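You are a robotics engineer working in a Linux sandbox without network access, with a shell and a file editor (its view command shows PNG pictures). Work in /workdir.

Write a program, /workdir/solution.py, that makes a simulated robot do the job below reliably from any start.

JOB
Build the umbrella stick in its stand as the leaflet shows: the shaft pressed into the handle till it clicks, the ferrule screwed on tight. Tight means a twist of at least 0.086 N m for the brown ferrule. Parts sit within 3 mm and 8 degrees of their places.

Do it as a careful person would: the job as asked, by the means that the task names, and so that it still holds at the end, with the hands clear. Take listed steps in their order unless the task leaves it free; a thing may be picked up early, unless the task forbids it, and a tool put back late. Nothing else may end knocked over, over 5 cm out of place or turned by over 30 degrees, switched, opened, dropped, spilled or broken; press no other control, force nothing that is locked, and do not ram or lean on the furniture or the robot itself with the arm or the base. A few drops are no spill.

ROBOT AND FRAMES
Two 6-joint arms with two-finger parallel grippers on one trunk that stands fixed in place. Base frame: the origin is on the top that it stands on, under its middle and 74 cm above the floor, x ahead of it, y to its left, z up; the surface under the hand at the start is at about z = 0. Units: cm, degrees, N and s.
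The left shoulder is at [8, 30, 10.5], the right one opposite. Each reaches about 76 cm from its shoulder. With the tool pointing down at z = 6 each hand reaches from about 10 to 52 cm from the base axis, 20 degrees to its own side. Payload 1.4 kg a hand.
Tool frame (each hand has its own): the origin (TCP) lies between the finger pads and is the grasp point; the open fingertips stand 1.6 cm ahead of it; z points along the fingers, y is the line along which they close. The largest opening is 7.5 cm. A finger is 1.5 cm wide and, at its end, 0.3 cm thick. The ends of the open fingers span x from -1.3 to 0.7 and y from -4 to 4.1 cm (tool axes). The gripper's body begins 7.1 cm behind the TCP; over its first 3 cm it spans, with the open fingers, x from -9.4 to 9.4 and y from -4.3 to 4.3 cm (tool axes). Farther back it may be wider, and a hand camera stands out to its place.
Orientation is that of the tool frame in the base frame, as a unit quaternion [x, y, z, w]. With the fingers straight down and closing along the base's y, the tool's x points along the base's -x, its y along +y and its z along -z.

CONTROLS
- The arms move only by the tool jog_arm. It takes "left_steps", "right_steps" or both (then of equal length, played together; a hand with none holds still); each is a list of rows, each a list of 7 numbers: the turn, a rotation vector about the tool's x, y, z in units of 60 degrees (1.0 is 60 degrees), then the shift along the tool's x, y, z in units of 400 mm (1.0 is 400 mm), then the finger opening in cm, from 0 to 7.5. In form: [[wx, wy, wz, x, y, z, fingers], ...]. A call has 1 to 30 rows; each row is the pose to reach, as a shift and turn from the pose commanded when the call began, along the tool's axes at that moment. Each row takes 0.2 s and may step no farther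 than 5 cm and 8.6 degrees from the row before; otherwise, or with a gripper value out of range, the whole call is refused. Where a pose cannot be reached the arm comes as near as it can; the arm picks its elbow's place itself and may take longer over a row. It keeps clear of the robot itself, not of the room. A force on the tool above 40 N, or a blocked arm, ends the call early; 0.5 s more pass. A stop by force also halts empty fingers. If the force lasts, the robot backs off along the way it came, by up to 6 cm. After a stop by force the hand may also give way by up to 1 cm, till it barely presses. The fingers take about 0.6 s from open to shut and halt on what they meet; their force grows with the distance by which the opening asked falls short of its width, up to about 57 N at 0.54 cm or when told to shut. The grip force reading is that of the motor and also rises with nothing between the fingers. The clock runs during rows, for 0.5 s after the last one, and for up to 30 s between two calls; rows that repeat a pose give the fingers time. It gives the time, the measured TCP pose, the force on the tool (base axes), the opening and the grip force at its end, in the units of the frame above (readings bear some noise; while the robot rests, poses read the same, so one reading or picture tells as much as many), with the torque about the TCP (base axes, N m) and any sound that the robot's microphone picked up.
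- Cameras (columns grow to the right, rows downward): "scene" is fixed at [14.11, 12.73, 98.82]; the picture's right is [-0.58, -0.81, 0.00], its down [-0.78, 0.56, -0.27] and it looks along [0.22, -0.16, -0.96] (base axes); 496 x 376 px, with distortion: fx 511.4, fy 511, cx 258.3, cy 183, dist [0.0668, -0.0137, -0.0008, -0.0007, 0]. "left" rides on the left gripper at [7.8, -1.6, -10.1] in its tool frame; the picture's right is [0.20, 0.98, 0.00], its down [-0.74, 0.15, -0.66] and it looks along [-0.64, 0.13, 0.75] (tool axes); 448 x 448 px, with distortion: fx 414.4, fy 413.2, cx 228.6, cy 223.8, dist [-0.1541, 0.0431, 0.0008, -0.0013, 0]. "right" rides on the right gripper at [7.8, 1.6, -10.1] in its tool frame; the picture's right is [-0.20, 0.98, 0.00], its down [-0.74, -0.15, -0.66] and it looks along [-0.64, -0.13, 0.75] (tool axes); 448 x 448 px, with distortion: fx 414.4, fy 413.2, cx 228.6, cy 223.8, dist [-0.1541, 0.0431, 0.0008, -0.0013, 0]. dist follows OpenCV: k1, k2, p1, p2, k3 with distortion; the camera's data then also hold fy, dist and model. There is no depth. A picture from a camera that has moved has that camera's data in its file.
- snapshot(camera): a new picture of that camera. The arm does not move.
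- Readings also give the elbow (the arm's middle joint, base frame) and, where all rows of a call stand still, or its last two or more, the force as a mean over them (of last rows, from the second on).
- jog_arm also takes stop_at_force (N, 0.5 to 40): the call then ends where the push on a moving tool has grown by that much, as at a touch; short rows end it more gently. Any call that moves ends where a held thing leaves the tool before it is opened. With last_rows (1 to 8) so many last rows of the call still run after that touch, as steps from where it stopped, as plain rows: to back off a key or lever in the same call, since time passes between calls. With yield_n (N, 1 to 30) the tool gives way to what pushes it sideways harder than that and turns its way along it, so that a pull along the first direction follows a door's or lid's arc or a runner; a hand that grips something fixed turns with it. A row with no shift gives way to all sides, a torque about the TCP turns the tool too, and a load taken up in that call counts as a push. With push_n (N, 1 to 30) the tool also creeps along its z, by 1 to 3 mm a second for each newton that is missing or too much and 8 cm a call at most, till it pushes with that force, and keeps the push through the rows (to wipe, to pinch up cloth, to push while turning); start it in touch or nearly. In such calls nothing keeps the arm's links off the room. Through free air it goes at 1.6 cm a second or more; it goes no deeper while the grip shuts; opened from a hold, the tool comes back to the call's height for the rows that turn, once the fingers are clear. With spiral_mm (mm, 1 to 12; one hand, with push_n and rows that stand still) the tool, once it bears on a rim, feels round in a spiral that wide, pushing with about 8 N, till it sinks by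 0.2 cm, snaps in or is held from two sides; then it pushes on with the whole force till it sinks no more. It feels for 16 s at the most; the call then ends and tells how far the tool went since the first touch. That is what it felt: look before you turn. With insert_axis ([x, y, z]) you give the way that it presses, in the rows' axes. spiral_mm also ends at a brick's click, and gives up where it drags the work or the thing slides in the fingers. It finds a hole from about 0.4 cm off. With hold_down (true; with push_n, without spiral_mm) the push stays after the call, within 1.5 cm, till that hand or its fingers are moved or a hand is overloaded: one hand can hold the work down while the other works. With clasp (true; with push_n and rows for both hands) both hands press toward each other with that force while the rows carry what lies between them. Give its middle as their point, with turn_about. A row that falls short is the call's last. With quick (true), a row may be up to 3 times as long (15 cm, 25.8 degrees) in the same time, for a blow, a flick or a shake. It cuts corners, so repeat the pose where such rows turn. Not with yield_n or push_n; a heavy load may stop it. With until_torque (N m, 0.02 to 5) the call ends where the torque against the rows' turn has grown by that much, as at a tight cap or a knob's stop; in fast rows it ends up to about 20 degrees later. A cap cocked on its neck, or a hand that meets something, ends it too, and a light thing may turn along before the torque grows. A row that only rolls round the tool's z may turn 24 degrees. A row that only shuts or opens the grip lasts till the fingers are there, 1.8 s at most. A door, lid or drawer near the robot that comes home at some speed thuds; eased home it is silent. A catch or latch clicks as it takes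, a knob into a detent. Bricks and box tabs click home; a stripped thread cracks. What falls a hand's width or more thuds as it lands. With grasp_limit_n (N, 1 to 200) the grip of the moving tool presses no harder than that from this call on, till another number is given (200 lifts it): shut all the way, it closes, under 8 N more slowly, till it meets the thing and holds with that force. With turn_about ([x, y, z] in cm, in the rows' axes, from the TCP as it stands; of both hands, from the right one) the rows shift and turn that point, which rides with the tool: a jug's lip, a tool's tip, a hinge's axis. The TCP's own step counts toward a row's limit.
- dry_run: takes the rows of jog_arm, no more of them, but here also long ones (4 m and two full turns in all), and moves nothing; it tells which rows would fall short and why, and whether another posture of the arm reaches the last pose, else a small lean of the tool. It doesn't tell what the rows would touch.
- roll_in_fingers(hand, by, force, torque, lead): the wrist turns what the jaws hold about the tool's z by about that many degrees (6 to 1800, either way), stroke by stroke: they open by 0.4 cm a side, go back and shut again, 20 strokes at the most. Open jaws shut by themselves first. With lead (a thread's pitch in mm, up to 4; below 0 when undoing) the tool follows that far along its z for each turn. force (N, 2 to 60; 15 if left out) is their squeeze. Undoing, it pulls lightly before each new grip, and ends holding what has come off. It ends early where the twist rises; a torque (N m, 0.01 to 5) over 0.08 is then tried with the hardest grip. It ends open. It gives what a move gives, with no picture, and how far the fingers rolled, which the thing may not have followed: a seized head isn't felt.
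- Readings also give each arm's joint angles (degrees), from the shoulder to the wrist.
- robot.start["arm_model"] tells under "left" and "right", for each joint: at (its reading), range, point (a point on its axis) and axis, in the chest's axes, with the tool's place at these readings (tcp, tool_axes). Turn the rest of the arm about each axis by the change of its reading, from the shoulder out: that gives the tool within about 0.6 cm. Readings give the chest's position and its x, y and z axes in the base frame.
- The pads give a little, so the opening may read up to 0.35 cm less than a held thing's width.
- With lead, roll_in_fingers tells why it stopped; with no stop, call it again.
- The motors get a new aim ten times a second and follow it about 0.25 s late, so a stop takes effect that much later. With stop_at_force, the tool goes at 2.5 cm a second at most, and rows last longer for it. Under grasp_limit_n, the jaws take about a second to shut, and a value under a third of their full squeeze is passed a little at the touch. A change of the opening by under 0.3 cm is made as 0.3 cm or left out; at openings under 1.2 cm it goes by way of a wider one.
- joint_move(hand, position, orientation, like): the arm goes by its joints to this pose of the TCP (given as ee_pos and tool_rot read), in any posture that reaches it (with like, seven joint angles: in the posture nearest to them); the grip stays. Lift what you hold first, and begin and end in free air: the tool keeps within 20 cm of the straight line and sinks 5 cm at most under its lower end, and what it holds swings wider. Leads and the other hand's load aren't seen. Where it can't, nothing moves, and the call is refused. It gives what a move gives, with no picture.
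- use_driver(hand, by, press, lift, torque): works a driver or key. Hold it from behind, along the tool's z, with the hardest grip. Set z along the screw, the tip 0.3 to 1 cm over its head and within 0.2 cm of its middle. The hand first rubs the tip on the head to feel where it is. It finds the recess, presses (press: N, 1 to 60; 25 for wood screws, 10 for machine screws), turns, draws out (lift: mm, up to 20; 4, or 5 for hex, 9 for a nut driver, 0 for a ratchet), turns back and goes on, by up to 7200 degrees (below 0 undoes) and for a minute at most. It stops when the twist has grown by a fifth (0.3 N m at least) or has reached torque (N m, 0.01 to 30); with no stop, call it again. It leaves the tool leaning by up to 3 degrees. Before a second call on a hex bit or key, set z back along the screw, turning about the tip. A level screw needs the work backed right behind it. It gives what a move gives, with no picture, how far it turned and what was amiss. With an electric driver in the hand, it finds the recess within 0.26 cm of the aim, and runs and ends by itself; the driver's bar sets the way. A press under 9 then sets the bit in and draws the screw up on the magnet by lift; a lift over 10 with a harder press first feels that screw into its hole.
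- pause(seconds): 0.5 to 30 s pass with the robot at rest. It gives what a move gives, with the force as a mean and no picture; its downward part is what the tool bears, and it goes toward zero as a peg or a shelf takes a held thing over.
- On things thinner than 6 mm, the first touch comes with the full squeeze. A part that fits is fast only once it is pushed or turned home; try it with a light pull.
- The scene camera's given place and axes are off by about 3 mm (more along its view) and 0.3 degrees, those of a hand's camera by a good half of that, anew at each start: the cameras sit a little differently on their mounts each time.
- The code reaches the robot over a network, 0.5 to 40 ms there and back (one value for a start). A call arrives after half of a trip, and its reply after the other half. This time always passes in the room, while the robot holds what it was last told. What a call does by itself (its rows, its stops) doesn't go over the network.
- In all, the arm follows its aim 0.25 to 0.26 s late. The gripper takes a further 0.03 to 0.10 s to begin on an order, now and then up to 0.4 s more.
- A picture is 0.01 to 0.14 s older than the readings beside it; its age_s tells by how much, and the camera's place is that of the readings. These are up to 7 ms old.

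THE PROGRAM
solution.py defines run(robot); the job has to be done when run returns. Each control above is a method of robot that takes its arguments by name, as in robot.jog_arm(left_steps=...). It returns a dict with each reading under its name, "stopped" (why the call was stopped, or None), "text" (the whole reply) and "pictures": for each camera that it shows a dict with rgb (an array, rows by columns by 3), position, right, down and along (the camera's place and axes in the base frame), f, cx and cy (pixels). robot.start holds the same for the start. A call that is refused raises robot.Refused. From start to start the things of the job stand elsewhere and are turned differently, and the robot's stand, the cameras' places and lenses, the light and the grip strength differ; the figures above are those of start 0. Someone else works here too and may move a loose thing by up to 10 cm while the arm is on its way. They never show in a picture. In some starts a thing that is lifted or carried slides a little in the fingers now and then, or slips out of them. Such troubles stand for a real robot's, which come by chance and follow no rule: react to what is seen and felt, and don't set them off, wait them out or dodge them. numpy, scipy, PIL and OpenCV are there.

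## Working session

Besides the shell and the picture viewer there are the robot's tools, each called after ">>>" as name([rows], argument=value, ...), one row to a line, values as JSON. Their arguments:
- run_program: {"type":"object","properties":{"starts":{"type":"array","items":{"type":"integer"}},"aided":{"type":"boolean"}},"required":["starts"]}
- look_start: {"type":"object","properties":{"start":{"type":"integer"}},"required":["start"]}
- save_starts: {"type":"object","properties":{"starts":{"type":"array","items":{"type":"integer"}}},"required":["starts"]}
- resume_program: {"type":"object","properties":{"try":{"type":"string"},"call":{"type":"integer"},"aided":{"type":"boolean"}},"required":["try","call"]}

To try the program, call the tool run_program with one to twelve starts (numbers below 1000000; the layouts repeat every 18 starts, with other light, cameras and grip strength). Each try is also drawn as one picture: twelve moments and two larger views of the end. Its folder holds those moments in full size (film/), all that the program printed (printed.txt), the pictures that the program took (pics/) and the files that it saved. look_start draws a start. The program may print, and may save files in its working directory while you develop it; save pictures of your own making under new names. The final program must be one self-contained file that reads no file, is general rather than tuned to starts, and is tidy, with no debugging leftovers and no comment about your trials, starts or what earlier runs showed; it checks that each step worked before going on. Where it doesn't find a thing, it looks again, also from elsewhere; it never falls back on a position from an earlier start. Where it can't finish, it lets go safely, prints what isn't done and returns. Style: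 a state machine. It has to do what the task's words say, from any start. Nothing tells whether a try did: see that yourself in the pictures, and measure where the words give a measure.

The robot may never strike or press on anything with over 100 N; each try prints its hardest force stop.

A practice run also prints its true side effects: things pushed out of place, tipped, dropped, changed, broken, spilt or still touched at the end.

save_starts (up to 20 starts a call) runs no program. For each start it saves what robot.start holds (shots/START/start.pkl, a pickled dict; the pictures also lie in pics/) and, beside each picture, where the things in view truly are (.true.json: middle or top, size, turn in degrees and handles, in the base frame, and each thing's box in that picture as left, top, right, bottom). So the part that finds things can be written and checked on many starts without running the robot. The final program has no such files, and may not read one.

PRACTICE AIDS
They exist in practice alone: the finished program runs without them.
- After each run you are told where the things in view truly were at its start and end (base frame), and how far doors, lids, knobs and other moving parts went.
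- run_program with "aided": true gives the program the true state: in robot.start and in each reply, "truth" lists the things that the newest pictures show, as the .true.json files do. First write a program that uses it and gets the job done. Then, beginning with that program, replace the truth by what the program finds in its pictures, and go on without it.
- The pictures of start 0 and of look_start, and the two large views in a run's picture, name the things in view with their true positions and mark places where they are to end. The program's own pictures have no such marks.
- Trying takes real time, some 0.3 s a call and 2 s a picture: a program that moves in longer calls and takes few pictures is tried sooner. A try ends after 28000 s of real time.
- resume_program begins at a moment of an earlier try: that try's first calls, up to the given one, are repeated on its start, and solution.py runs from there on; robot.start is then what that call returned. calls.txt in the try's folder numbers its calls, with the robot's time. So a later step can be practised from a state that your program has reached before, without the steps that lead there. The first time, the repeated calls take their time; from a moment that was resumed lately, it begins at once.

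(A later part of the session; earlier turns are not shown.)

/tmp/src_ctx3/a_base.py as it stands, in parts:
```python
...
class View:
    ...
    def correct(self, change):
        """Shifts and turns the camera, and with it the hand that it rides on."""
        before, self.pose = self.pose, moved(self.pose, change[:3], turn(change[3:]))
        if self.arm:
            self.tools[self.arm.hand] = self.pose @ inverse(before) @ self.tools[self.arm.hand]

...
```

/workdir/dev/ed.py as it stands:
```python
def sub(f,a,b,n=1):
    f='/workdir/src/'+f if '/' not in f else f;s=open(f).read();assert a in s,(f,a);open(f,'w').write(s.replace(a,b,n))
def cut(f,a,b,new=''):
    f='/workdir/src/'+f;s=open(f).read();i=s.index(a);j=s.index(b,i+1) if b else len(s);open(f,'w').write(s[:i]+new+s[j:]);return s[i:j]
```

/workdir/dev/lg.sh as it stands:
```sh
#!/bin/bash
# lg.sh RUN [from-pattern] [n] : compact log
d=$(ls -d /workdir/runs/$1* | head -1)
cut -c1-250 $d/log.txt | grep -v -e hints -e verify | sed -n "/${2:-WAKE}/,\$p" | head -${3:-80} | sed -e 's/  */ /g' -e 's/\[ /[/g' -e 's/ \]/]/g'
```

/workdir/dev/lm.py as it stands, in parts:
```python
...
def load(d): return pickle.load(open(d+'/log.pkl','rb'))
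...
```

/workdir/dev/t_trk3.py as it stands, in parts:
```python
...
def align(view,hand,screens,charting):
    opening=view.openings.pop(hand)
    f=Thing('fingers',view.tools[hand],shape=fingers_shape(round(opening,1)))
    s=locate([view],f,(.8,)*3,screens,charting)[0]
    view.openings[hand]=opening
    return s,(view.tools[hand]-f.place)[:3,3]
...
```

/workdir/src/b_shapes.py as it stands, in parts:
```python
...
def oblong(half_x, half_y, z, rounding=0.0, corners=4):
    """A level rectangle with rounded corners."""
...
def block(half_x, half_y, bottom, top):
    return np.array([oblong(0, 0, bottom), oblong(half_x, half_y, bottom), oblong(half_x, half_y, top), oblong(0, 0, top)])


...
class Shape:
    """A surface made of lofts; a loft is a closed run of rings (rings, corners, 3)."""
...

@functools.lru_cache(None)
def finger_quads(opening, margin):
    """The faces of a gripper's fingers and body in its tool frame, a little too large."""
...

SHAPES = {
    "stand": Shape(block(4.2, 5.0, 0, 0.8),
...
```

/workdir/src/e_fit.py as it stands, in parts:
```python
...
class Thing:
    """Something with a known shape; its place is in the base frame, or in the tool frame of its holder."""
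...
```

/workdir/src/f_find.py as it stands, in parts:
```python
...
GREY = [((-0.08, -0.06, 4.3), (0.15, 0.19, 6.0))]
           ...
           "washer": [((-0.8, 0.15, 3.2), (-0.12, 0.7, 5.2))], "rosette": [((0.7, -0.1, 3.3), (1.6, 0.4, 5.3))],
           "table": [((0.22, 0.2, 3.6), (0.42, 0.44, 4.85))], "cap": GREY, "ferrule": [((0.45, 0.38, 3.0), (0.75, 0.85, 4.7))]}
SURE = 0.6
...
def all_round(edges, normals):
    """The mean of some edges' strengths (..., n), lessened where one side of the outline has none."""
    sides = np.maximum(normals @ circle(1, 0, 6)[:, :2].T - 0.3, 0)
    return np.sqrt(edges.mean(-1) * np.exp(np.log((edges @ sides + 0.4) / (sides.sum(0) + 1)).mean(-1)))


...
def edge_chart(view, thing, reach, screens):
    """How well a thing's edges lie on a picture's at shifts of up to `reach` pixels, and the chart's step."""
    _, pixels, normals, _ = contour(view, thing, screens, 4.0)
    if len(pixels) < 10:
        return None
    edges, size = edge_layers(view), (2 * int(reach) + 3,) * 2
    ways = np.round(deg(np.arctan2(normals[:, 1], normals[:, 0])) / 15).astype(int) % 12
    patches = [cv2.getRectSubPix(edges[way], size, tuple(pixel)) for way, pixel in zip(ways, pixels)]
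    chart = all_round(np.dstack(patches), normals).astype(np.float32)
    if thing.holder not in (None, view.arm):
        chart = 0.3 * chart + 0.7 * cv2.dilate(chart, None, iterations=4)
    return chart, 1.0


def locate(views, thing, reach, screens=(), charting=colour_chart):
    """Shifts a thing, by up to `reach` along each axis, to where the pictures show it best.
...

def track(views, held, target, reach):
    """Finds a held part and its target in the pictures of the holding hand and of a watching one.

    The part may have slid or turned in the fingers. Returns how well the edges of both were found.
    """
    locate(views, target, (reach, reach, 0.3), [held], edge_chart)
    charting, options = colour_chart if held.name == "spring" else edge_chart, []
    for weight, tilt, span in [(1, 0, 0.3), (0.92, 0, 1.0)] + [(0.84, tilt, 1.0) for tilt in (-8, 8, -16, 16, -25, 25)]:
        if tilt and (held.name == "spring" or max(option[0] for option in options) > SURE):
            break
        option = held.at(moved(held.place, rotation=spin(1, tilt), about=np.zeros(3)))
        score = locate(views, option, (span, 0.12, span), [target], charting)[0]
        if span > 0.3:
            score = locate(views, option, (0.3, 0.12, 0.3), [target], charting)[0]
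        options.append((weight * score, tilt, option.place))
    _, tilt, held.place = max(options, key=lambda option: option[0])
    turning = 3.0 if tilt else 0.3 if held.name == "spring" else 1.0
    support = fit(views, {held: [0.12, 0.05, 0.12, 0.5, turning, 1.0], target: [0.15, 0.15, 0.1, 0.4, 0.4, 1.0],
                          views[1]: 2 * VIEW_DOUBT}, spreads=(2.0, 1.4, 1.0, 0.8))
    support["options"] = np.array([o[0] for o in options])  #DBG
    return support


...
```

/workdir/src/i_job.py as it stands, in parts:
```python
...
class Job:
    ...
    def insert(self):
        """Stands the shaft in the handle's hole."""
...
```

```bash
cd /workdir; python - <<'EOF'
import sys;sys.path.insert(0,'dev')
from ed import *
cut('b_shapes.py','@functools.lru_cache(None)\ndef finger_quads','SHAPES = {','''FINGER = ((-7.2, -9.4, 0.85, 2.6), (-5.5, -9.0, 0.8, 2.5), (-3.9, -5.63, 0.64, 1.85), (0.1, -1.9, 0.61, 0.55),
          (1.66, -0.54, 0.62, 0.3))        # sections along the tool's z: z, from x, to x, thickness


def finger_lofts(opening, margin=0.0, sections=FINGER):
    rings = [oblong((front - back) / 2 + margin, thick / 2 + margin, z + margin * (z > 1))
             + [(front + back) / 2, (opening + thick) / 2, 0] for z, back, front, thick in sections]
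    finger = np.array([rings[0].mean(0) + 0 * rings[0], *rings, rings[-1].mean(0) + 0 * rings[0]])
    return finger, (finger * [1, -1, 1])[:, ::-1]


@functools.lru_cache(None)
def finger_quads(opening, margin):
    """The faces of a gripper's fingers and body in its tool frame, a little too large."""
    body = block(5.2, 4.4, -10, -6.9) - [4.3, 0, 0], block(3, 3, -20, -10) - [4.4, 0, 0]
    return Shape(*finger_lofts(opening, margin), *body).quads


''')
sub('f_find.py','''"cap": GREY, "ferrule": [((0.45, 0.38, 3.0), (0.75, 0.85, 4.7))]}''','''"cap": GREY, "ferrule": [((0.45, 0.38, 3.0), (0.75, 0.85, 4.7))],
           "fingers": [((-0.1, -0.1, 2.0), (0.35, 0.34, 4.7))]}''')
sub('f_find.py','''    chart = all_round(np.dstack(patches), normals).astype(np.float32)
    if thing.holder not in (None, view.arm):
        chart = 0.3 * chart + 0.7 * cv2.dilate(chart, None, iterations=4)
    return chart, 1.0
''','''    return all_round(np.dstack(patches), normals), 1.0
''')
sub('f_find.py','''def track(views, held, target, reach):''','''def align(view, hand):
    """Shifts a watching camera so that it shows the fingers of the other hand where they are."""
    tool, opening = view.tools[hand], view.openings.pop(hand)
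    fingers = Thing("fingers", tool, shape=Shape(*finger_lofts(opening, 0.0, FINGER[2:])))
    if locate([view], fingers, (0.9, 0.9, 0.9))[0] > 0.25:
        locate([view], fingers, (0.16, 0.16, 0.16), charting=edge_chart)
        view.correct(np.r_[(tool - fingers.place)[:3, 3], 0, 0, 0])
    view.openings[hand] = opening


def track(views, held, target, reach):''')
sub('f_find.py','''    locate(views, target, (reach, reach, 0.3), [held], edge_chart)
    charting''','''    align(views[1], held.holder.hand)
    locate(views, target, (reach, reach, 0.3), [held], edge_chart)
    charting''')
EOF
OMP_NUM_THREADS=1 python dev/trk.py;OMP_NUM_THREADS=1 python dev/trk.py -d
```

```text
handle   mean [ 0.07  0.02  0.09 -0.05] sd [0.05 0.03 0.03 0.4 ] bad []
shaft    mean [-0.11  0.02  0.05 -0.14] sd [0.07 0.04 0.04 0.3 ] bad []
cup      mean [0.02 0.04 0.01 0.3 ] sd [0.04 0.04 0.02 0.48] bad []
spring   mean [ 0.01  0.02  0.   -0.1 ] sd [0.03 0.04 0.09 0.48] bad []
runner   mean [ 0.02 -0.03 -0.01  0.35] sd [0.02 0.05 0.04 0.49] bad []
sleeve   mean [-0.01  0.   -0.03  0.18] sd [0.04 0.02 0.04 0.46] bad []
notch    mean [ 0.03  0.01  0.02 -0.06] sd [0.03 0.05 0.04 1.98] bad ['7/25:75(0.08,0.11,4)', '7/25:76(0.04,0.13,6)']
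washer   mean [ 0.01  0.01 -0.01 -0.19] sd [0.04 0.04 0.04 0.29] bad []
rosette  mean [ 0.05  0.03 -0.   -0.05] sd [0.03 0.03 0.04 0.35] bad []
cap      mean [ 0.02  0.   -0.02  0.12] sd [0.06 0.05 0.11 0.47] bad ['7/25:141(-0.19,-0.16,-0)']
ferrule  mean [ 0.01 -0.04  0.02 -0.13] sd [0.04 0.06 0.03 0.45] bad []
23.13952088356018
handle   mean [0.08 0.02 0.09 0.36] sd [0.04 0.03 0.03 0.79] bad []
shaft    mean [-0.31  0.04 -0.09  2.4 ] sd [0.48 0.06 0.3  1.46] bad ['7/25:18(0.08,-0.04,4)', '7/25:19(0.04,0.04,4)', '7/25:20(0.07,0.06,4)', '7/31:12(-1.00,0.16,3)', '7/31:13(-0.97,0.16,3)', '7/32:12(-1.12,0.05,3)']
cup      mean [0.02 0.04 0.01 0.3 ] sd [0.04 0.04 0.02 0.48] bad []
spring   mean [0.01 0.02 0.01 4.64] sd [0.04 0.04 0.06 2.05] bad ['7/22:32(0.09,0.01,5)', '7/22:33(0.06,0.01,6)', '7/22:34(0.03,-0.02,5)', '7/26:34(0.00,-0.03,7)', '7/26:35(0.06,-0.04,7)', '7/31:31(-0.02,0.07,6)']
runner   mean [ 0.02 -0.03 -0.01  0.35] sd [0.02 0.05 0.04 0.49] bad []
sleeve   mean [-0.01  0.   -0.03  0.12] sd [0.04 0.03 0.04 0.61] bad []
notch    mean [ 0.03  0.    0.01 -0.27] sd [0.03 0.04 0.05 1.61] bad ['7/26:68(0.03,-0.05,6)']
washer   mean [ 0.01  0.01 -0.01 -0.2 ] sd [0.04 0.04 0.04 0.28] bad []
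rosette  mean [ 0.03  0.06 -0.05  1.92] sd [0.04 0.06 0.06 2.34] bad ['7/18:95(-0.07,0.07,5)', '7/18:96(0.03,0.16,5)', '7/18:97(0.00,0.14,5)', '7/26:110(0.01,0.12,5)', '7/26:111(-0.03,0.08,5)', '7/26:112(-0.01,0.15,3)']
cap      mean [ 0.02 -0.01 -0.    0.14] sd [0.06 0.07 0.09 0.46] bad ['7/25:141(-0.19,-0.23,-0)']
ferrule  mean [ 0.01 -0.04  0.02  0.29] sd [0.05 0.06 0.03 1.14] bad []
23.861361265182495
```

```bash
cd /workdir; for s in 18 22 26 31 32; do echo "--- $s"; grep -E "TROUBLE|enter|on stand|TRAVEL|REPLY|settle 8|settle 5|twists" runs/017_start$s/log.txt | cut -c1-130 | sed -e 's/  */ /g' -e 's/<.*//' -e 's/^\[[0-9]* [0-9]*s\] //' | tr '\n' ';' | cut -c1-2600; echo; done
```

```text
--- 18
settle 8 0.9;enter 0 depth 0.79 beside 0.09;on stand 0.8 [0.66 0.62] 8 ;enter 0 depth 1.11 beside 0.03;settle 5 1.4;REPLY None ['heard: snap'];on stand 3.83 [0.59 0.6 ] 17 ;enter 0 depth 0.86 beside 0.18;enter 0 depth 0.60 beside 0.04;on stand 6.42 [0.76 0. ] 29 ;enter 0 depth 1.03 beside 0.17;settle 8 2.5;enter 0 depth 0.89 beside 0.02;on stand 6.7 [0.63 0. ] 41 ;enter 0 depth 0.77 beside 0.06;enter 0 depth 0.51 beside 0.08;on stand 9.3 [0. 0.62] 55 ;enter 0 depth 0.68 beside 0.15;enter 0 depth 0.80 beside 0.03;on stand 13.7 [0.63 0.65] 67 ;enter 0 depth 0.92 beside 0.04;on stand 17.32 [0.63 0.65] 77 ;settle 5 3.6;enter 0 depth 0.86 beside 0.07;on stand 18.62 [0.67 0.71] 90 ;settle 8 2.1;enter 0 depth 0.77 beside 0.05;on stand 18.92 [0.71 0.73] 100 ;settle 5 2.2;enter 0 depth 0.75 beside 0.06;on stand 19.22 [0.56 0.58] 108 ;settle 8 3.1;settle 8 1.4;enter 0 depth 0.81 beside 0.03;twists [ 0. -0. 0.01 0. 0.14 0.15];on stand 20.03 [0.48 0. ] 118 ;

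--- 22
REPLY None ["left hand out of reach, approached as far as the arm can: row 2 (row 2: the arm would meet the robot's body;TRAVEL a move ended early: out of reach [[ 64.01 -27.75 131.86 75.18 88.11 -49.41]];enter 0 depth 0.68 beside 0.13;on stand 0.8 [0.69 0.62] 7 ;enter 0 depth 0.84 beside 0.03;settle 5 1.4;REPLY None ['heard: snap'];on stand 3.83 [0.6 0.73] 16 ;settle 5 2.2;enter 0 depth 0.85 beside 0.18;enter 0 depth 0.82 beside 0.02;on stand 6.42 [0.83 0. ] 27 ;enter 0 depth 0.80 beside 0.17;enter 0 depth 0.67 beside 0.08;on stand 6.7 [0. 0.53] 39 ;enter 0 depth 0.91 beside 0.15;settle 8 0.4;enter 0 depth 0.99 beside 0.07;on stand 9.3 [0.63 0.63] 50 ;enter 0 depth 0.86 beside 0.15;enter 0 depth 0.56 beside 0.05;on stand 13.7 [0.62 0.7 ] 61 ;enter 0 depth 0.61 beside 0.05;on stand 17.32 [0.62 0.6 ] 71 ;settle 5 2.7;enter 0 depth 0.95 beside 0.06;on stand 18.62 [0.73 0.67] 82 ;settle 5 2.4;enter 0 depth 0.95 beside 0.09;on stand 18.92 [0.75 0.73] 90 ;enter 0 depth 0.96 beside 0.06;on stand 19.22 [0.56 0.56] 99 ;enter 0 depth 0.93 beside 0.00;twists [ 0. 0.01 -0.02 0. 0.13 0.12 0.19 0.14];on stand 20.03 [0. 0.54] 107 ;

--- 26
enter 0 depth 0.60 beside 0.17;on stand 0.8 [0.63 0.58] 8 ;enter 0 depth 0.98 beside 0.04;settle 5 1.9;REPLY None ['heard: snap'];on stand 3.83 [0.7 0.56] 18 ;enter 0 depth 0.84 beside 0.16;enter 0 depth 0.92 beside 0.05;on stand 6.42 [0.76 0. ] 29 ;enter 0 depth 0.88 beside 0.20;enter 0 depth 0.41 beside 0.06;on stand 6.7 [0. 0.6] 40 ;enter 0 depth 0.83 beside 0.17;settle 8 1.8;enter 0 depth 0.84 beside 0.06;on stand 9.3 [0.61 0. ] 51 ;enter 0 depth 1.10 beside 0.14;settle 8 4.2;enter 0 depth 0.78 beside 0.04;on stand 13.7 [0.59 0.67] 63 ;enter 0 depth 0.86 beside 0.04;on stand 17.32 [0.09 0.04] 75 ;on stand 17.32 [0.19] 76 ;on stand 17.32 [0.13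] 77 ;on stand 17.92 [0.19 0.15 0.09] 78 ;on stand 18.42 [0.19 0.11 0.11] 79 ;on stand 18.92 [0.23 0.25 0.23] 80 ;on stand 19.42 [0.35 0.43 0.36] 81 ;on stand 19.92 [0.57 0.55 0.57] 82 ;on stand 20.42 [0.33 0.39 0.42] 83 ;on stand 20.92 [0.24 0.32 0.31] 84 ;on stand 21.42 [0.17 0.21 0.22] 85 ;enter 0 depth 0.84 beside 0.04;on stand 17.32 [0.57 0.55] 94 ;enter 0 depth 0.98 beside 0.06;on stand 18.62 [0.71 0.65] 105 ;enter 0 depth 0.76 beside 0.07;on stand 18.92 [0.72 0.72] 115 ;settle 5 2.1;enter 0 depth 1.21 beside 0.08;on stand 19.22 [0.59 0.56] 123 ;enter 0 depth 0.79 beside 0.02;twists [0. 0. 0.01 0.01 0.13 0.11 0.12 0.19 0.17];on stand 20.03 [0. 0.46] 132 ;

--- 31
enter 0 depth 0.63 beside 0.27;on stand 0.8 [0.71 0.6 ] 7 ;enter 0 depth 0.98 beside 0.06;settle 5 1.9;REPLY None ['heard: snap'];on stand 3.83 [0.71 0.59] 15 ;enter 0 depth 0.60 beside 0.15;settle 8 1.4;enter 0 depth 0.93 beside 0.03;on stand 6.42 [0.79 0. ] 26 ;settle 5 1.4;enter 0 depth 0.88 beside 0.14;enter 0 depth 0.64 beside 0.03;on stand 6.7 [0.64 0. ] 39 ;enter 0 depth 0.86 beside 0.15;enter 0 depth 0.53 beside 0.04;on stand 9.3 [0.62 0. ] 51 ;enter 0 depth 1.11 beside 0.16;settle 8 0.5;enter 0 depth 0.67 beside 0.02;on stand 13.7 [0.57 0.73] 63 ;settle 5 3.3;enter 0 depth 0.86 beside 0.02;on stand 17.32 [0.6 0.56] 71 ;settle 5 2.3;enter 0 depth 0.69 beside 0.05;on stand 18.62 [0.69 0.68] 80 ;enter 0 depth 0.92 beside 0.08;on stand 18.92 [0.72 0.73] 88 ;enter 0 depth 0.95 beside 0.09;on stand 19.22 [0.57 0.62] 98 ;enter 0 depth 0.92 beside 0.00;twists [0. 0.01 0.01 0.02 0.12 0.15];on stand 20.03 [0. 0.48] 108 ;

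--- 32
enter 0 depth 0.82 beside 0.05;on stand 0.8 [0.6 0.62] 7 ;settle 5 1.2;enter 0 depth 1.02 beside 0.06;settle 5 1.2;REPLY None ['heard: snap'];on stand 3.83 [0.74 0.6 ] 18 ;enter 0 depth 0.84 beside 0.17;enter 0 depth 1.04 beside 0.06;on stand 6.42 [0.82 0. ] 31 ;settle 5 1.2;enter 0 depth 1.11 beside 0.17;enter 0 depth 0.78 beside 0.05;on stand 6.7 [0.67 0. ] 44 ;enter 0 depth 0.84 beside 0.15;enter 0 depth 0.55 beside 0.07;on stand 9.3 [0.62 0.62] 56 ;enter 0 depth 0.94 beside 0.14;enter 0 depth 0.85 beside 0.05;on stand 13.7 [0.64 0.72] 69 ;settle 5 1.3;enter 0 depth 0.80 beside 0.06;on stand 17.32 [0.62 0.64] 82 ;enter 0 depth 1.16 beside 0.06;on stand 18.62 [0.74 0.7 ] 93 ;settle 5 3.3;settle 8 1.1;enter 0 depth 0.95 beside 0.07;on stand 18.92 [0.74 0.71] 101 ;settle 5 1.5;enter 0 depth 1.29 beside 0.05;on stand 19.22 [0.62 0.6 ] 111 ;settle 8 1.4;enter 0 depth 0.92 beside 0.03;twists [ 0. -0. -0.01 0.01 0.11 0.1 0.14 0.17];on stand 20.03 [0.52 0. ] 120 ;
```

```bash
cd /workdir; dev/lg.sh 017_start26 "PICK notch" 60 | cut -c1-230
```

```text
[374 584s] == PICK notch
[374 584s] grasp left True lean 32 world 46 az -27 open 3.4 [46.08 7.25 -0.11]
[378 596s] glance 64 0.52 [-0.02 0.02 -0.06] [0.41 0.38 1.89] <46.7 6.6 0.7 t0 y-157>
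[380 598s] glance 65 0.52 [0.06 -0.06 0.25] [-0.18 -1.03 -0.71] <46.7 6.6 0.7 t0 y-157>
[383 604s] gripped 2.34 13.9
[385 607s] lifted 66 2.34 0.28 <46.6 6.5 4.9 t2 y-157>
[385 607s] == THREAD notch
[389 616s] measure 67 [0.44 0.43 0.39 0.44 0.35 0.48 0.33 0.43] held [0.19 -0.1 -0.23] 17.3 target [-0.08 -0.03 -0.05] [-0. 0.2] [0.5 0.6 0.6 0.8] rel [-0.08 0.14 23.69] tilt 17.9 <35.1 4.6 24.3 t16 y-171>
[393 628s] measure 68 [0.61 0.56] held [-0.1 0. 0.06] -1.8 target [0.05 -0.02 0.12] [0.1 0.3] [0.7 0.6 0.8 0.8] rel [0.12 0.01 21.9] tilt 3.4 <35.1 4.6 22.6 t6 y-172>
[393 628s] settle 0 4.3
[401 635s] measure 69 [0.7 0.65] held [-0.02 0. 0.02] -0.3 target [0.08 0.07 -0.02] [0.1 0.2] [0.8 0.6 0.8 0.8] rel [-0.12 -0.03 21.66] tilt 1.3 <34.9 4.5 22.3 t3 y-176>
[401 635s] settle 0 1.4
[404 636s] measure 70 [0.71 0.65] held [-0.01 0. 0.02] -0.0 target [0.06 0.02 -0.] [0.4 0.5] [0.8 0.8 0.8 0.8] rel [-0.11 0.07 21.63] tilt 0.8 <34.9 4.6 22.3 t2 y-176>
[405 638s] sank 1.15 dq [-0.05 1.94 0.11 -0.05 -0.11 0.02] [-0.5 0.9 0.]
[407 638s] measure 71 [0.68 0.63] held [0.05 -0.02 -0.07] 0.1 target [0.06 -0.09 -0.09] [0.2 -0.3] [0.7 0.7 0.8 0.8] rel [0.02 -0.04 20.47] tilt 1.7 <35.2 4.4 21.1 t1 y-176>
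[407 638s] enter 0 depth 0.86 beside 0.04
[408 642s] lowered 19.88 for 18.58 [0.58 -0.37]
[410 642s] measure 72 [0.65 0.61] held [0.05 0. -0.06] 2.1 target [0.46 -0.27 -0.08] [1.2 -0.4] [0.7 0.6 0.9 0.7] rel [0.06 -0.04 19.97] tilt 2.1 <35.7 4.2 20.6 t2 y-175>
[412 647s] lowered 19.86 for 18.33 [0.67 -0.5]
[414 647s] measure 73 [0.6 0.54 0.36 0.49 0.32 0.38 0.32 0.35] held [0.02 0. -0.01] 4.2 target [0.61 -0.47 -0.05] [1.5 -0.3] [0.6 0.5 0.8 0.7] rel [0.06 -0. 19.91] tilt 0.9 <35.8 4.1 20.6 t1 y-173>
[416 652s] lowered 19.87 for 18.36 [0.59 -0.48]
[418 652s] measure 74 [0.65 0.61] held [0.03 0.01 -0.04] 1.6 target [0.5 -0.39 -0.13] [1.3 -0.5] [0.6 0.6 0.9 0.7] rel [0.07 -0.04 19.99] tilt 2.8 <35.7 4.1 20.6 t2 y-172>
[421 659s] == CHECK notch
[423 659s] on stand 17.32 [0.09 0.04] 75 <35.0 4.5 20.6 t1 y-173> <35.0 4.5 3.6 t0 y-89>
[426 666s] on stand 17.32 [0.19] 76 <35.0 4.5 20.6 t1 y-173> <35.0 4.5 3.6 t0 y-89>
[428 670s] on stand 17.32 [0.13] 77 <35.0 4.5 20.6 t1 y-173> <35.0 4.5 3.6 t0 y-89>
[430 675s] on stand 17.92 [0.19 0.15 0.09] 78 <35.0 4.5 20.6 t1 y-173> <35.0 4.5 3.6 t0 y-89>
[430 675s] on stand 18.42 [0.19 0.11 0.11] 79 <35.0 4.5 20.6 t1 y-173> <35.0 4.5 3.6 t0 y-89>
[430 675s] on stand 18.92 [0.23 0.25 0.23] 80 <35.0 4.5 20.6 t1 y-173> <35.0 4.5 3.6 t0 y-89>
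[430 675s] on stand 19.42 [0.35 0.43 0.36] 81 <35.0 4.5 20.6 t1 y-173> <35.0 4.5 3.6 t0 y-89>
[430 675s] on stand 19.92 [0.57 0.55 0.57] 82 <35.0 4.5 20.6 t1 y-173> <35.0 4.5 3.6 t0 y-89>
[430 675s] on stand 20.42 [0.33 0.39 0.42] 83 <35.0 4.5 20.6 t1 y-173> <35.0 4.5 3.6 t0 y-89>
[430 675s] on stand 20.92 [0.24 0.32 0.31] 84 <35.0 4.5 20.6 t1 y-173> <35.0 4.5 3.6 t0 y-89>
[430 675s] on stand 21.42 [0.17 0.21 0.22] 85 <35.0 4.5 20.6 t1 y-173> <35.0 4.5 3.6 t0 y-89>
[430 675s] == PICK notch
[430 675s] grasp left True lean 38 world 38 az -47 open 4.1 [34.15 5.06 19.92]
[433 680s] glance 86 0.63 [-0.07 -0.11 0.04] [0. 0. -1.09] <35.0 4.5 20.6 t1 y-173>
[435 683s] glance 87 0.66 [0.02 0.01 0.01] [0. 0. -0.59] <35.0 4.5 20.6 t1 y-173>
[440 690s] gripped 2.3 11.3
[442 694s] lifted 88 2.3 0.59 <35.1 4.5 25.5 t1 y-173>
[442 694s] == THREAD notch
[446 701s] measure 89 [0.63 0.58] held [0.04 0.03 0.1] 1.7 target [-0.04 -0.1 0.05] [0. 0.2] [0.7 0.7 0.8 0.7] rel [0.16 0.19 23.17] tilt 2.1 <35.1 4.7 23.8 t1 y-165>
[449 704s] measure 90 [0.66 0.61] held [-0. 0. 0.01] 0.0 target [-0.03 -0.05 -0.08] [-0.4 -0.1] [0.7 0.6 0.8 0.8] rel [0.11 0.08 21.98] tilt 0.6 <35.0 4.6 22.6 t1 y-165>
[449 704s] settle 0 4.2
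[458 711s] measure 91 [0.65 0.61] held [0.06 -0.01 -0.09] 0.3 target [0.02 0.14 -0.01] [-0.5 -0.3] [0.7 0.7 0.8 0.7] rel [-0.16 -0.01 21.73] tilt 1.0 <34.8 4.5 22.3 t1 y-165>
[458 711s] settle 0 1.6
[461 712s] measure 92 [0.7 0.64] held [-0.01 0. 0.01] -0.1 target [0.03 0.04 0.] [-0.4 -0.2] [0.7 0.7 0.9 0.8] rel [-0.13 0.08 21.75] tilt 0.6 <34.8 4.6 22.4 t1 y-166>
[462 714s] sank 1.27 dq [-0.07 1.97 0.14 -0.1 -0.12 -0.08] [-0.5 0.7 0.1]
[464 714s] measure 93 [0.7 0.64] held [-0.02 -0. 0.02] -0.1 target [0.11 -0.16 0.] [-0.4 -0.6] [0.7 0.7 0.9 0.8] rel [0.04 -0.01 20.49] tilt 2.2 <35.1 4.3 21.1 t1 y-166>
[464 714s] enter 0 depth 0.84 beside 0.04
[465 719s] lowered 18.64 for 18.69 [0.08 0.16]
[466 721s] lowered 18.11 for 18.12 [0.06 0.12]
[468 725s] == CHECK notch
[470 725s] on stand 17.32 [0.57 0.55] 94 <35.0 4.5 18.0 t0 y-166> <35.0 4.5 3.6 t0 y-89>
[470 725s] == NEXT notch
[470 725s] == PICK washer
[470 725s] grasp left True lean 38 world 38 az -41 open 4.5 [44.07 -8.41 1.97]
[474 735s] glance 95 0.76 [0.13 0.16 0.03] [0. 0. -0.6] <44.8 -9.1 2.1 t0 y-90>
[476 737s] glance 96 0.83 [-0.11 -0.13 -0.05] [-0. -0. -0.62] <44.8 -9.1 2.1 t0 y-90>
[482 746s] gripped 2.74 7.9
```

```bash
cd /workdir; cat > dev/t_nudge.py <<'EOF'
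import pickle,glob,numpy as np,sys
np.set_printoptions(precision=2,suppress=True,linewidth=200)
A=[]
for d in sorted(glob.glob('/workdir/runs/'+(sys.argv[1] if len(sys.argv)>1 else '017')+'*')):
    X=pickle.load(open(d+'/views.pkl','rb'))[2];N=X['nudges']
    a=np.array([np.r_[n[2],n[3],n[4],n[5],n[1],n[0]=='left'] for n in N]);A.append(a)
    print(d[-7:],len(N))
A=np.vstack(A);ch,kick,rest,got,q=(A[:,6*i:6*i+6] for i in range(5))
for j in range(6):
    print('joint',j+1,'idle: n',(ch[:,j]==0).sum(),'sd %.3f'%got[ch[:,j]==0,j].std(),'p99 %.2f'%np.percentile(abs(got[ch[:,j]==0,j]),99))
    for lo,hi in ((1e-6,.1),(.1,.2),(.2,.35),(.35,.6),(.6,1.3)):
      for s in (-1,1):
        m=(ch[:,j]*s>lo)&(ch[:,j]*s<=hi)
        if m.sum()>3: g=got[m,j]*s;print('   %+d %.2f-%.2f n=%3d want %.2f got pct'%(s,lo,hi,m.sum(),abs(ch[m,j]).mean()),np.percentile(g,[5,25,50,75,95]),'kick %.2f'%abs(kick[m,j]).mean())
EOF
python dev/t_nudge.py
```

```text
start18 160
start22 109
start25 298
start26 114
start31 108
start32 134
joint 1 idle: n 563 sd 0.067 p99 0.18
   -1 0.00-0.10 n= 60 want 0.07 got pct [-0.05  0.01  0.04  0.1   0.21] kick 0.76
   +1 0.00-0.10 n= 74 want 0.07 got pct [-0.08 -0.01  0.02  0.1   0.19] kick 0.89
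   -1 0.10-0.20 n= 79 want 0.15 got pct [-0.02  0.05  0.11  0.16  0.29] kick 0.88
   +1 0.10-0.20 n= 88 want 0.14 got pct [-0.03  0.03  0.09  0.14  0.31] kick 0.95
   -1 0.20-0.35 n= 18 want 0.27 got pct [0.05 0.12 0.23 0.38 0.49] kick 1.09
   +1 0.20-0.35 n= 32 want 0.26 got pct [0.04 0.17 0.22 0.3  0.48] kick 1.04
   -1 0.35-0.60 n=  5 want 0.47 got pct [0.12 0.14 0.37 0.4  0.45] kick 1.47
   +1 0.35-0.60 n=  4 want 0.38 got pct [0.19 0.26 0.32 0.38 0.45] kick 1.09
joint 2 idle: n 617 sd 0.045 p99 0.13
   -1 0.00-0.10 n=  4 want 0.04 got pct [-0.04 -0.03  0.    0.06  0.11] kick 2.22
   -1 0.10-0.20 n= 30 want 0.16 got pct [-0.    0.01  0.03  0.06  0.1 ] kick 1.91
   +1 0.10-0.20 n= 26 want 0.16 got pct [-0.05  0.01  0.05  0.31  0.42] kick 1.85
   -1 0.20-0.35 n= 75 want 0.26 got pct [-0.01  0.01  0.04  0.34  0.83] kick 2.17
   +1 0.20-0.35 n= 51 want 0.28 got pct [-0.02  0.02  0.17  0.41  0.71] kick 2.08
   -1 0.35-0.60 n= 56 want 0.45 got pct [-0.    0.09  0.31  0.64  0.88] kick 2.29
   +1 0.35-0.60 n= 39 want 0.44 got pct [-0.04  0.01  0.27  0.61  0.98] kick 2.19
   -1 0.60-1.30 n= 18 want 0.77 got pct [0.42 0.55 0.82 0.99 1.22] kick 2.37
   +1 0.60-1.30 n=  4 want 0.63 got pct [0.01 0.04 0.49 0.97 1.1 ] kick 2.50
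joint 3 idle: n 577 sd 0.085 p99 0.37
   -1 0.00-0.10 n=  4 want 0.07 got pct [0.12 0.17 0.19 0.2  0.21] kick 1.49
   +1 0.00-0.10 n= 30 want 0.07 got pct [-0.04  0.    0.03  0.11  0.57] kick 1.35
   -1 0.10-0.20 n= 38 want 0.15 got pct [-0.02  0.02  0.1   0.21  0.4 ] kick 1.56
   +1 0.10-0.20 n= 56 want 0.14 got pct [-0.05  0.01  0.05  0.29  0.6 ] kick 1.57
   -1 0.20-0.35 n= 35 want 0.26 got pct [-0.    0.02  0.16  0.39  0.64] kick 1.66
   +1 0.20-0.35 n= 60 want 0.27 got pct [-0.06  0.02  0.19  0.38  0.58] kick 1.79
   -1 0.35-0.60 n= 24 want 0.45 got pct [0.03 0.23 0.4  0.7  0.97] kick 1.91
   +1 0.35-0.60 n= 51 want 0.46 got pct [-0.05  0.05  0.16  0.51  1.1 ] kick 2.26
   -1 0.60-1.30 n=  5 want 0.73 got pct [0.23 0.33 0.4  0.5  0.57] kick 1.98
   +1 0.60-1.30 n= 43 want 0.81 got pct [0.01 0.27 0.6  0.93 1.54] kick 2.29
joint 4 idle: n 529 sd 0.166 p99 0.83
   -1 0.00-0.10 n= 29 want 0.08 got pct [-0.03  0.    0.06  0.12  0.3 ] kick 1.45
   +1 0.00-0.10 n= 16 want 0.08 got pct [-0.    0.03  0.09  0.22  0.35] kick 1.46
   -1 0.10-0.20 n= 54 want 0.15 got pct [-0.02  0.02  0.09  0.2   0.4 ] kick 1.73
   +1 0.10-0.20 n= 62 want 0.15 got pct [0.   0.09 0.17 0.29 0.45] kick 1.58
   -1 0.20-0.35 n= 48 want 0.26 got pct [-0.03  0.04  0.18  0.32  0.66] kick 1.88
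   +1 0.20-0.35 n= 51 want 0.27 got pct [-0.01  0.08  0.19  0.34  0.53] kick 1.81
   -1 0.35-0.60 n= 34 want 0.46 got pct [0.02 0.09 0.24 0.39 0.73] kick 2.01
   +1 0.35-0.60 n= 38 want 0.47 got pct [-0.05 -0.01  0.16  0.36  0.63] kick 2.33
   -1 0.60-1.30 n= 17 want 0.81 got pct [0.31 0.58 0.68 0.86 1.1 ] kick 2.15
   +1 0.60-1.30 n= 45 want 0.83 got pct [-0.02  0.04  0.11  0.32  0.58] kick 2.87
joint 5 idle: n 623 sd 0.047 p99 0.13
   -1 0.00-0.10 n= 14 want 0.08 got pct [0.02 0.09 0.12 0.18 0.34] kick 1.11
   +1 0.00-0.10 n=  9 want 0.08 got pct [-0.07  0.    0.01  0.12  0.17] kick 1.16
   -1 0.10-0.20 n= 36 want 0.15 got pct [0.   0.07 0.13 0.21 0.32] kick 1.31
   +1 0.10-0.20 n= 43 want 0.15 got pct [-0.    0.05  0.11  0.21  0.39] kick 1.30
   -1 0.20-0.35 n= 57 want 0.26 got pct [-0.    0.07  0.19  0.28  0.4 ] kick 1.31
   +1 0.20-0.35 n= 53 want 0.26 got pct [0.01 0.17 0.2  0.3  0.46] kick 1.46
   -1 0.35-0.60 n= 29 want 0.45 got pct [0.17 0.22 0.36 0.4  0.57] kick 1.61
   +1 0.35-0.60 n= 31 want 0.45 got pct [0.08 0.3  0.37 0.49 0.64] kick 1.64
   -1 0.60-1.30 n= 13 want 0.77 got pct [0.36 0.49 0.52 0.64 0.81] kick 1.67
   +1 0.60-1.30 n= 15 want 0.84 got pct [-0.14 -0.01  0.17  0.59  0.88] kick 1.90
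joint 6 idle: n 873 sd 0.034 p99 0.10
   -1 0.00-0.10 n=  4 want 0.06 got pct [0.03 0.07 0.1  0.16 0.28] kick 1.13
   -1 0.20-0.35 n=  6 want 0.29 got pct [0.04 0.21 0.26 0.38 0.42] kick 1.38
   -1 0.35-0.60 n=  8 want 0.50 got pct [0.32 0.42 0.49 0.52 0.53] kick 1.64
   +1 0.35-0.60 n=  6 want 0.46 got pct [0.23 0.31 0.4  0.4  0.48] kick 1.65
   -1 0.60-1.30 n= 11 want 0.88 got pct [0.55 0.6  0.79 0.9  0.95] kick 1.81
   +1 0.60-1.30 n= 10 want 0.83 got pct [0.48 0.59 0.69 0.81 1.11] kick 1.83
```

```bash
cd /workdir; cat > dev/t_nudge2.py <<'EOF'
import pickle,glob,numpy as np,sys,re
np.set_printoptions(precision=2,suppress=True,linewidth=200,sign=' ',floatmode='fixed')
for run in sys.argv[1:]:
    d=glob.glob('/workdir/runs/'+run)[0];X=pickle.load(open(d+'/views.pkl','rb'))[2];S=dict(X['states']);N=X['nudges']
    for l in open(d+'/log.txt'):
        m=re.match(r'\[(\d+) \d+s\] settle ([58]) ([\d.]+)',l)
        if m and float(m[3])>2.5:
            c,n=int(m[1]),int(m[2]);print(run,l.strip())
            for k in range(c-n+1,c+1):
                h,aim,_=X['aims'][k];q=S[k][h][0];prev=S[max(j for j in S if j<k)][h][0]
                nn=[x for x in N if x[0]==h and np.allclose(x[1],prev) and np.allclose(x[5],q-prev)]
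                print('  ',h[0],'want',nn[0][2] if nn else 'follow','got',q-prev,'kick',nn[0][3][[1,2,3]] if nn else '','aim-q',(aim-q)[[1,2,3]],'rest',nn[0][4][[1,2,3]] if nn else '')
EOF
python dev/t_nudge2.py 017_start18 017_start26 017_start31 | cut -c1-200 | head -70
```

```text
017_start18 [453 661s] settle 5 3.6
   r want [-0.10  0.26  0.00  0.00  0.00  0.00] got [ 0.04  0.75 -0.07  0.01 -0.07 -0.02] kick [ 2.91  0.00  0.00] aim-q [-0.43 -0.04 -0.07] rest [ 0.06 -0.11 -0.06]
   r want [-0.17 -0.46  0.00  0.00  0.00  0.00] got [-0.10 -0.01 -0.02  0.00  0.07 -0.02] kick [-1.98  0.00  0.00] aim-q [-0.38 -0.10 -0.06] rest [ 0.06 -0.11 -0.06]
   r want [ 0.00 -0.43  0.00  0.00  0.00  0.00] got [ 0.06  0.00 -0.00 -0.00  0.02  0.01] kick [-2.09  0.00  0.00] aim-q [-0.37 -0.11 -0.06] rest [ 0.06 -0.11 -0.06]
   r want [ 0.00 -0.43  0.00  0.00  0.00  0.00] got [-0.14 -0.00 -0.01 -0.00 -0.08  0.00] kick [-2.23  0.00  0.00] aim-q [-0.37 -0.10 -0.06] rest [ 0.06 -0.11 -0.06]
   r want [ 0.00 -0.42  0.00  0.00  0.00  0.00] got [-0.04  0.04 -0.00 -0.02 -0.02 -0.01] kick [-2.35  0.00  0.00] aim-q [-0.40 -0.11 -0.04] rest [ 0.06 -0.11 -0.06]
017_start18 [617 868s] settle 8 3.1
   l want [ 0.00  0.00  0.38  0.00  0.00  0.00] got [ 0.03  0.05  0.62  0.01 -0.01  0.07] kick [ 0.00  2.06  0.00] aim-q [ 0.12 -0.63  0.11] rest [ 0.17 -0.40  0.13]
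   l want [ 0.00 -0.30  0.00 -0.25  0.00  0.00] got [-0.04 -0.90  0.03 -0.46  0.02 -0.07] kick [-2.64  0.00 -1.73] aim-q [ 0.77 -0.43  0.33] rest [ 0.17 -0.40  0.13]
   l want [ 0.00  0.46  0.23  0.00  0.00  0.00] got [ 0.04  0.63  0.54  0.09 -0.01  0.09] kick [ 1.99  1.86  0.00] aim-q [-0.01 -0.71  0.03] rest [ 0.17 -0.40  0.13]
   l want [ 0.00  0.00 -0.41  0.00  0.00  0.00] got [ 0.02 -0.01 -0.02  0.01 -0.01 -0.02] kick [ 0.00 -2.01  0.00] aim-q [ 0.17 -0.79  0.11] rest [ 0.17 -0.40  0.13]
   l want [ 0.00  0.00 -0.40  0.00  0.00  0.00] got [ 0.03  0.04 -1.00 -0.04 -0.01  0.01] kick [ 0.00 -2.14  0.00] aim-q [ 0.12  0.20  0.16] rest [ 0.17 -0.40  0.13]
   l want [-0.07  0.00  0.61  0.00  0.00  0.00] got [-0.03  0.02  0.29 -0.02  0.01  0.03] kick [ 0.00  2.14  0.00] aim-q [ 0.15 -0.09  0.15] rest [ 0.17 -0.40  0.13]
   l want [ 0.00  0.00  0.00  0.35  0.08  0.00] got [-0.04 -0.03 -0.01  0.93  0.12 -0.02] kick [ 0.00  0.00  2.12] aim-q [ 0.20 -0.38 -0.45] rest [ 0.17 -0.40  0.13]
   l want [ 0.00  0.00  0.00 -0.52 -0.12  0.00] got [ 0.05 -0.01 -0.03 -0.22 -0.13 -0.01] kick [ 0.00  0.00 -1.87] aim-q [ 0.17 -0.37 -0.18] rest [ 0.17 -0.40  0.13]
017_start26 [358 570s] settle 8 4.2
   r want [ 0.00  0.00  0.00  0.19 -0.46  0.00] got [-0.06  0.04  0.01  0.01 -0.38 -0.09] kick [ 0.00  0.00  1.71] aim-q [ 0.02 -0.38  0.26] rest [ 0.06 -0.37  0.07]
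   r want [ 0.00  0.00  0.00  0.17 -0.35  0.00] got [-0.05  0.01 -0.02  0.45 -0.10  0.01] kick [ 0.00  0.00  1.82] aim-q [ 0.05 -0.35 -0.21] rest [ 0.06 -0.37  0.07]
   r want [ 0.00  0.00 -0.20  0.00 -0.35  0.00] got [ 0.03 -0.01 -0.10  0.01 -0.40 -0.02] kick [ 0.00 -1.88  0.00] aim-q [ 0.07 -0.47  0.06] rest [ 0.06 -0.37  0.07]
   r want [ 0.00  0.00 -0.11  0.00  0.12  0.00] got [ 0.02 -0.01 -0.01 -0.00  0.29  0.02] kick [ 0.00 -1.76  0.00] aim-q [ 0.06 -0.47  0.07] rest [ 0.06 -0.37  0.07]
   r want [ 0.00  0.00 -0.10  0.00  0.00  0.00] got [-0.08  0.02 -0.29 -0.01 -0.02 -0.00] kick [ 0.00 -1.89  0.00] aim-q [ 0.04 -0.18  0.08] rest [ 0.06 -0.37  0.07]
   r want [ 0.10  0.00  0.15  0.00  0.00  0.00] got [ 0.07 -0.00  0.01  0.01  0.01 -0.01] kick [ 0.00  1.47  0.00] aim-q [ 0.06 -0.24  0.06] rest [ 0.06 -0.37  0.07]
   r want [ 0.04  0.00  0.12  0.00  0.00  0.00] got [-0.10  0.00  0.01  0.01 -0.06 -0.00] kick [ 0.00  1.58  0.00] aim-q [ 0.06 -0.26  0.06] rest [ 0.06 -0.37  0.07]
   r want [ 0.11  0.00  0.10  0.00  0.00  0.00] got [ 0.11 -0.01  0.50  0.01  0.07 -0.01] kick [ 0.00  1.69  0.00] aim-q [ 0.07 -0.77  0.06] rest [ 0.06 -0.37  0.07]
017_start31 [394 632s] settle 5 3.3
   l want [-0.51  0.19  0.00  0.00  0.00  0.00] got [-0.14 -0.06  0.00  0.00 -0.16 -0.00] kick [ 1.30  0.00  0.00] aim-q [ 0.34 -0.08 -0.17] rest [ 0.09 -0.08 -0.17]
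   l want [-0.49  0.23  0.00  0.00  0.00  0.00] got [-0.12  0.00  0.04 -0.08 -0.19  0.02] kick [ 1.49  0.00  0.00] aim-q [ 0.32 -0.12 -0.09] rest [ 0.09 -0.08 -0.17]
   l want [ 0.00  0.42  0.00 -0.23  0.89  0.00] got [ 0.13  0.07 -0.01 -0.11  0.17 -0.01] kick [ 1.87  0.00 -1.88] aim-q [ 0.44 -0.07 -0.29] rest [ 0.09 -0.08 -0.17]
   l want [ 0.00  0.30  0.00  0.00  0.99  0.00] got [-0.03  0.02 -0.01 -0.01  0.03  0.01] kick [ 1.86  0.00  0.00] aim-q [ 0.37 -0.07 -0.16] rest [ 0.09 -0.08 -0.17]
   l want [ 0.00  0.29  0.00  0.00  0.92  0.00] got [ 0.13 -0.01 -0.01  0.00 -0.02  0.01] kick [ 1.99  0.00  0.00] aim-q [ 0.39 -0.07 -0.17] rest [ 0.09 -0.08 -0.17]
```

```bash
cd /workdir; dev/lg.sh 017_start25 "PICK handle" 36 | cut -c1-200; dev/lg.sh 017_start25 "RECOVER cap" 22 | cut -c1-200; grep -A3 "hints cap" runs/017_start25/log.txt | tail -4 | cut -c1-200
```

```text
[71 163s] == PICK handle
[71 163s] grasp left False lean -90 world 1 az -108 open 4.7 [35.1 11.78 2.33]
[74 170s] glance 0 0.52 [0.1 -0.12 0.06] [-2.53 -0.88 0.82] <34.9 15.6 2.4 t90 y165>
[76 173s] glance 1 0.43 [-0.06 -0.01 0.01] [0.9 -2.48 0.69] <34.9 15.6 2.4 t90 y165>
[81 180s] gripped 2.97 22.3
[83 184s] lifted 2 2.97 0.52 <34.9 15.6 7.2 t90 y166>
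[83 184s] == SET_ASIDE handle
[83 184s] resting place [20.53 -2.38 1.5] [0.53 0.85 0.] -0.22967013877871228
[92 204s] hole 0 67.8748286010792 0.6045792
[92 204s] == NEXT handle
[92 204s] == PICK handle
[92 204s] grasp left True lean 64 world -26 az 58 open 4.7 [20.6 -2.46 0.8]
[96 215s] glance 3 0.9 [-0.08 0.01 0.01] [-1. -1.2 -0.22] <21.5 0.8 1.5 t90 y151>
[98 217s] glance 4 0.83 [0.01 0.04 0.] [-2.56 -0.69 0.46] <21.5 0.8 1.5 t90 y151>
[104 226s] gripped 2.97 21.1
[106 230s] lifted 5 2.97 0.74 <21.4 0.9 6.3 t90 y151>
[106 230s] == SEAT handle
[106 230s] TROUBLE it sits in the fingers so that it cannot be brought to the stand 
[106 230s] == RECOVER handle
[107 232s] == SET_ASIDE handle
[107 232s] resting place [20.53 -2.38 1.5] [0.53 0.85 -0.] -25.496815907187912
[117 255s] hole 0 65.76699097443371 0.7494321
[117 255s] == NEXT handle
[117 255s] == PICK handle
[117 255s] grasp left True lean 64 world -25 az 63 open 4.7 [20.4 -2.44 0.8]
[121 266s] glance 6 0.9 [-0.06 -0.08 -0.] [0.26 -0.14 -0.49] <21.2 0.9 1.5 t90 y155>
[123 268s] glance 7 0.87 [0.03 0.05 0.] [-1.23 -1.76 -0.24] <21.2 0.9 1.5 t90 y155>
[129 275s] settle 5 4.6
[131 278s] gripped 2.97 22.1
[133 281s] lifted 8 2.97 0.84 <21.4 0.8 6.4 t90 y154>
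[133 281s] == SEAT handle
[137 293s] measure 9 [0.5 0.5 0.42 0.36 0.29 0.35 0.24 0.33] held [0.17 -0. -0.33] 0.6 target [0.43 -0.12 -0.14] [-0.2 0.3] [0.8 0.8 0.7 0.7] rel [-0.94 0.36 5.36] tilt 1.9 <34.1 4.8 8.1 t2 y92>
[140 297s] measure 10 [0.59 0.48 0.43 0.41 0.33 0.34 0.24 0.28] held [0.03 0.01 -0.04] 0.4 target [0.01 0.01 0.03] [-0.2 0.3] [0.7 0.8 0.6 0.7] rel [-0.34 0.06 3.59] tilt 0.9 <34.7 4.6 6.3 t1 y90>
[140 297s] settle 0 3.8
[145 300s] measure 11 [0.62 0.5] held [-0. 0. 0.] 0.3 target [-0.05 -0.01 -0.04] [-0.2 0.2] [0.8 0.7 0.7 0.7] rel [0.09 -0.08 3.73] tilt 0.4 <35.1 4.4 6.4 t0 y90>
[146 302s] sank 1.33 dq [0.05 1.74 -0.02 -0. 0.08 -0.11] [0.1 1.6 1.3]
[994 1335s] == RECOVER cap
[996 1341s] REPLY None ['heard: thud']
[997 1344s] == CHECK cap
[999 1344s] on stand 19.22 [0.29 0.] 167 <24.3 16.3 0.4 t0 y153> <35.0 4.5 3.6 t0 y90>
[1001 1346s] on stand 19.22 [0.37] 168 <24.3 16.3 0.4 t0 y153> <35.0 4.5 3.6 t0 y90>
[1003 1349s] on stand 19.22 [0.28] 169 <24.3 16.3 0.4 t0 y153> <35.0 4.5 3.6 t0 y90>
[1005 1354s] on stand 19.82 [0.32 0.24 0.19] 170 <24.3 16.3 0.4 t0 y153> <35.0 4.5 3.6 t0 y90>
[1005 1354s] on stand 20.32 [0.29 0.2 0.14] 171 <24.3 16.3 0.4 t0 y153> <35.0 4.5 3.6 t0 y90>
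[1005 1354s] on stand 20.82 [0.17 0.18 0.16] 172 <24.3 16.3 0.4 t0 y153> <35.0 4.5 3.6 t0 y90>
[1005 1354s] on stand 21.32 [0.14 0.28 0.17] 173 <24.3 16.3 0.4 t0 y153> <35.0 4.5 3.6 t0 y90>
[1005 1354s] TROUBLE it is not to be seen on the stand 
[1005 1354s] == RECOVER cap
[1006 1355s] == FIND cap
[1012 1368s] == PICK cap
[1012 1368s] TROUBLE no hand can get at it 
[1012 1368s] == RECOVER cap
[1013 1370s] == FIND cap
[1019 1383s] == PICK cap
[1019 1383s] TROUBLE no hand can get at it 
[1019 1383s] == RECOVER cap
[1021 1389s] REPLY None ['left hand out of reach, approached as far as the arm can: row 16 (row 16: joint 4 at its end (1 is at the shoulder); short by 0.3 cm and 0.0 degrees)']
[1022 1390s] TROUBLE a move ended early: out of reach 
[1025 1397s] hints cap [(0.79, array([25., 16.])), (0.43, array([38., -1.])), (0.4, array([32.,  7.])), (0.4, array([40.,  8.])), (0.3, array([33., -0.])), (0.17, array([43., 11.]))]
[1029 1404s]   verify cap [25.36 15.54  0.42] 2 0.86 [25.55 15.34  0.06] [ 0.06 -0.1   0.99]
[1029 1404s] == PICK cap
[1029 1404s] TROUBLE no hand can get at it 
```

```bash
cd /workdir; cat > dev/slides.py <<'EOF'
import re,glob,sys,numpy as np
for d in sorted(sum([glob.glob('/workdir/runs/'+a+'*') for a in sys.argv[1:]],[])):
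    st='';sunk=False;out=[]
    for l in open(d+'/log.txt'):
        if '== ' in l: st=l.split('== ')[1].strip();sunk=False;n=0
        if ' sank ' in l: sunk=True
        m=re.search(r'measure (\d+).*held \[([^\]]*)\] (\S+) target',l)
        if m and not sunk:
            h=np.array(m[2].split(),float);n+=1
            if np.hypot(h[0],h[2])>(.35 if n==1 else .2) or abs(float(m[3]))>3.5: out.append(f"{st.split()[1]}#{n} {m[1]} ({h[0]:.2f},{h[2]:.2f},{m[3]})")
    print(d.split('/')[-1],*out,sep='  ')
EOF
python dev/slides.py 016 017; cat runs/017_start25/printed.txt | head -20; ls runs/017_start25 | grep -v ck_; tail -3 runs/017_start25/calls.txt | cut -c1-300
```

```text
016_start13  handle#5 10 (0.14,0.21,4.4)  shaft#3 19 (0.21,0.08,0.1)
016_start14  shaft#2 15 (0.24,0.02,0.9)  shaft#3 16 (-0.23,-0.02,0.0)  cup#1 24 (-0.30,-0.09,18.2)  cup#2 25 (0.33,-0.46,-2.2)  cup#3 26 (-0.74,0.41,-10.0)  cup#4 27 (0.13,-0.16,-0.0)  cup#5 28 (0.38,-0.43,-0.2)  cup#6 29 (0.38,-0.47,0.1)  cup#1 48 (0.38,0.39,0.5)  notch#2 97 (-0.10,0.19,-4.5)  notch#3 98 (0.04,0.00,-6.0)  notch#1 112 (0.11,-0.35,0.8)  cap#1 143 (-0.29,-0.38,-16.1)  cap#2 144 (-0.45,-0.93,-0.8)  cap#3 145 (0.05,0.32,-0.3)  cap#4 146 (-0.15,0.14,3.2)  cap#6 148 (0.05,-0.28,-4.5)
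016_start5  handle#1 3 (-0.14,-0.41,0.4)  shaft#1 13 (-0.33,0.14,-1.1)  shaft#2 14 (-0.09,0.19,-1.2)  ferrule#2 137 (-0.12,0.08,-7.0)  ferrule#3 138 (-0.26,0.24,-19.1)  ferrule#4 139 (0.40,0.22,3.4)  ferrule#5 140 (-0.82,0.16,-18.3)
016_start7
017_start18  spring#1 33 (-0.06,-0.45,-0.0)  notch#1 71 (-0.10,-0.05,5.9)
017_start22  notch#1 65 (-0.20,-0.01,-15.5)
017_start25  handle#1 9 (0.17,-0.33,0.6)  spring#1 39 (0.25,-0.37,-0.1)  notch#1 73 (-0.23,0.39,-0.9)  notch#3 75 (-0.26,-0.37,0.2)  rosette#4 111 (-0.47,0.11,-1.1)  cap#1 138 (-0.36,0.52,-0.7)
017_start26  notch#1 67 (0.19,-0.23,17.3)
017_start31  spring#1 30 (0.31,-0.45,-0.1)  runner#1 43 (-0.68,0.63,-8.2)  notch#1 67 (-0.08,-0.56,22.6)
017_start32  shaft#2 12 (-0.22,-0.10,-0.1)  notch#1 73 (0.18,-0.44,15.1)
Handle: it sits in the fingers so that it cannot be brought to the stand.
Rosette: a straight move is out of reach.
Rosette: it is not to be seen on the stand.
Cap: a straight move is out of reach.
Cap: it is not to be seen on the stand.
Cap: no hand can get at it.
Cap: no hand can get at it.
Cap: a move ended early: out of reach.
Cap: no hand can get at it.
Cap: a move ended early: out of reach.
Not done: the cap is not on the stick; the ferrule is not on the stick; the rosette was let go on the stick but not seen there.
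calls.txt
film
film.png
log.txt
pics
printed.txt
solution.py
views.pkl
1031 1409.9 s jog_arm
1032 1410.6 s joint_move
1033 1416.3 s jog_arm
```

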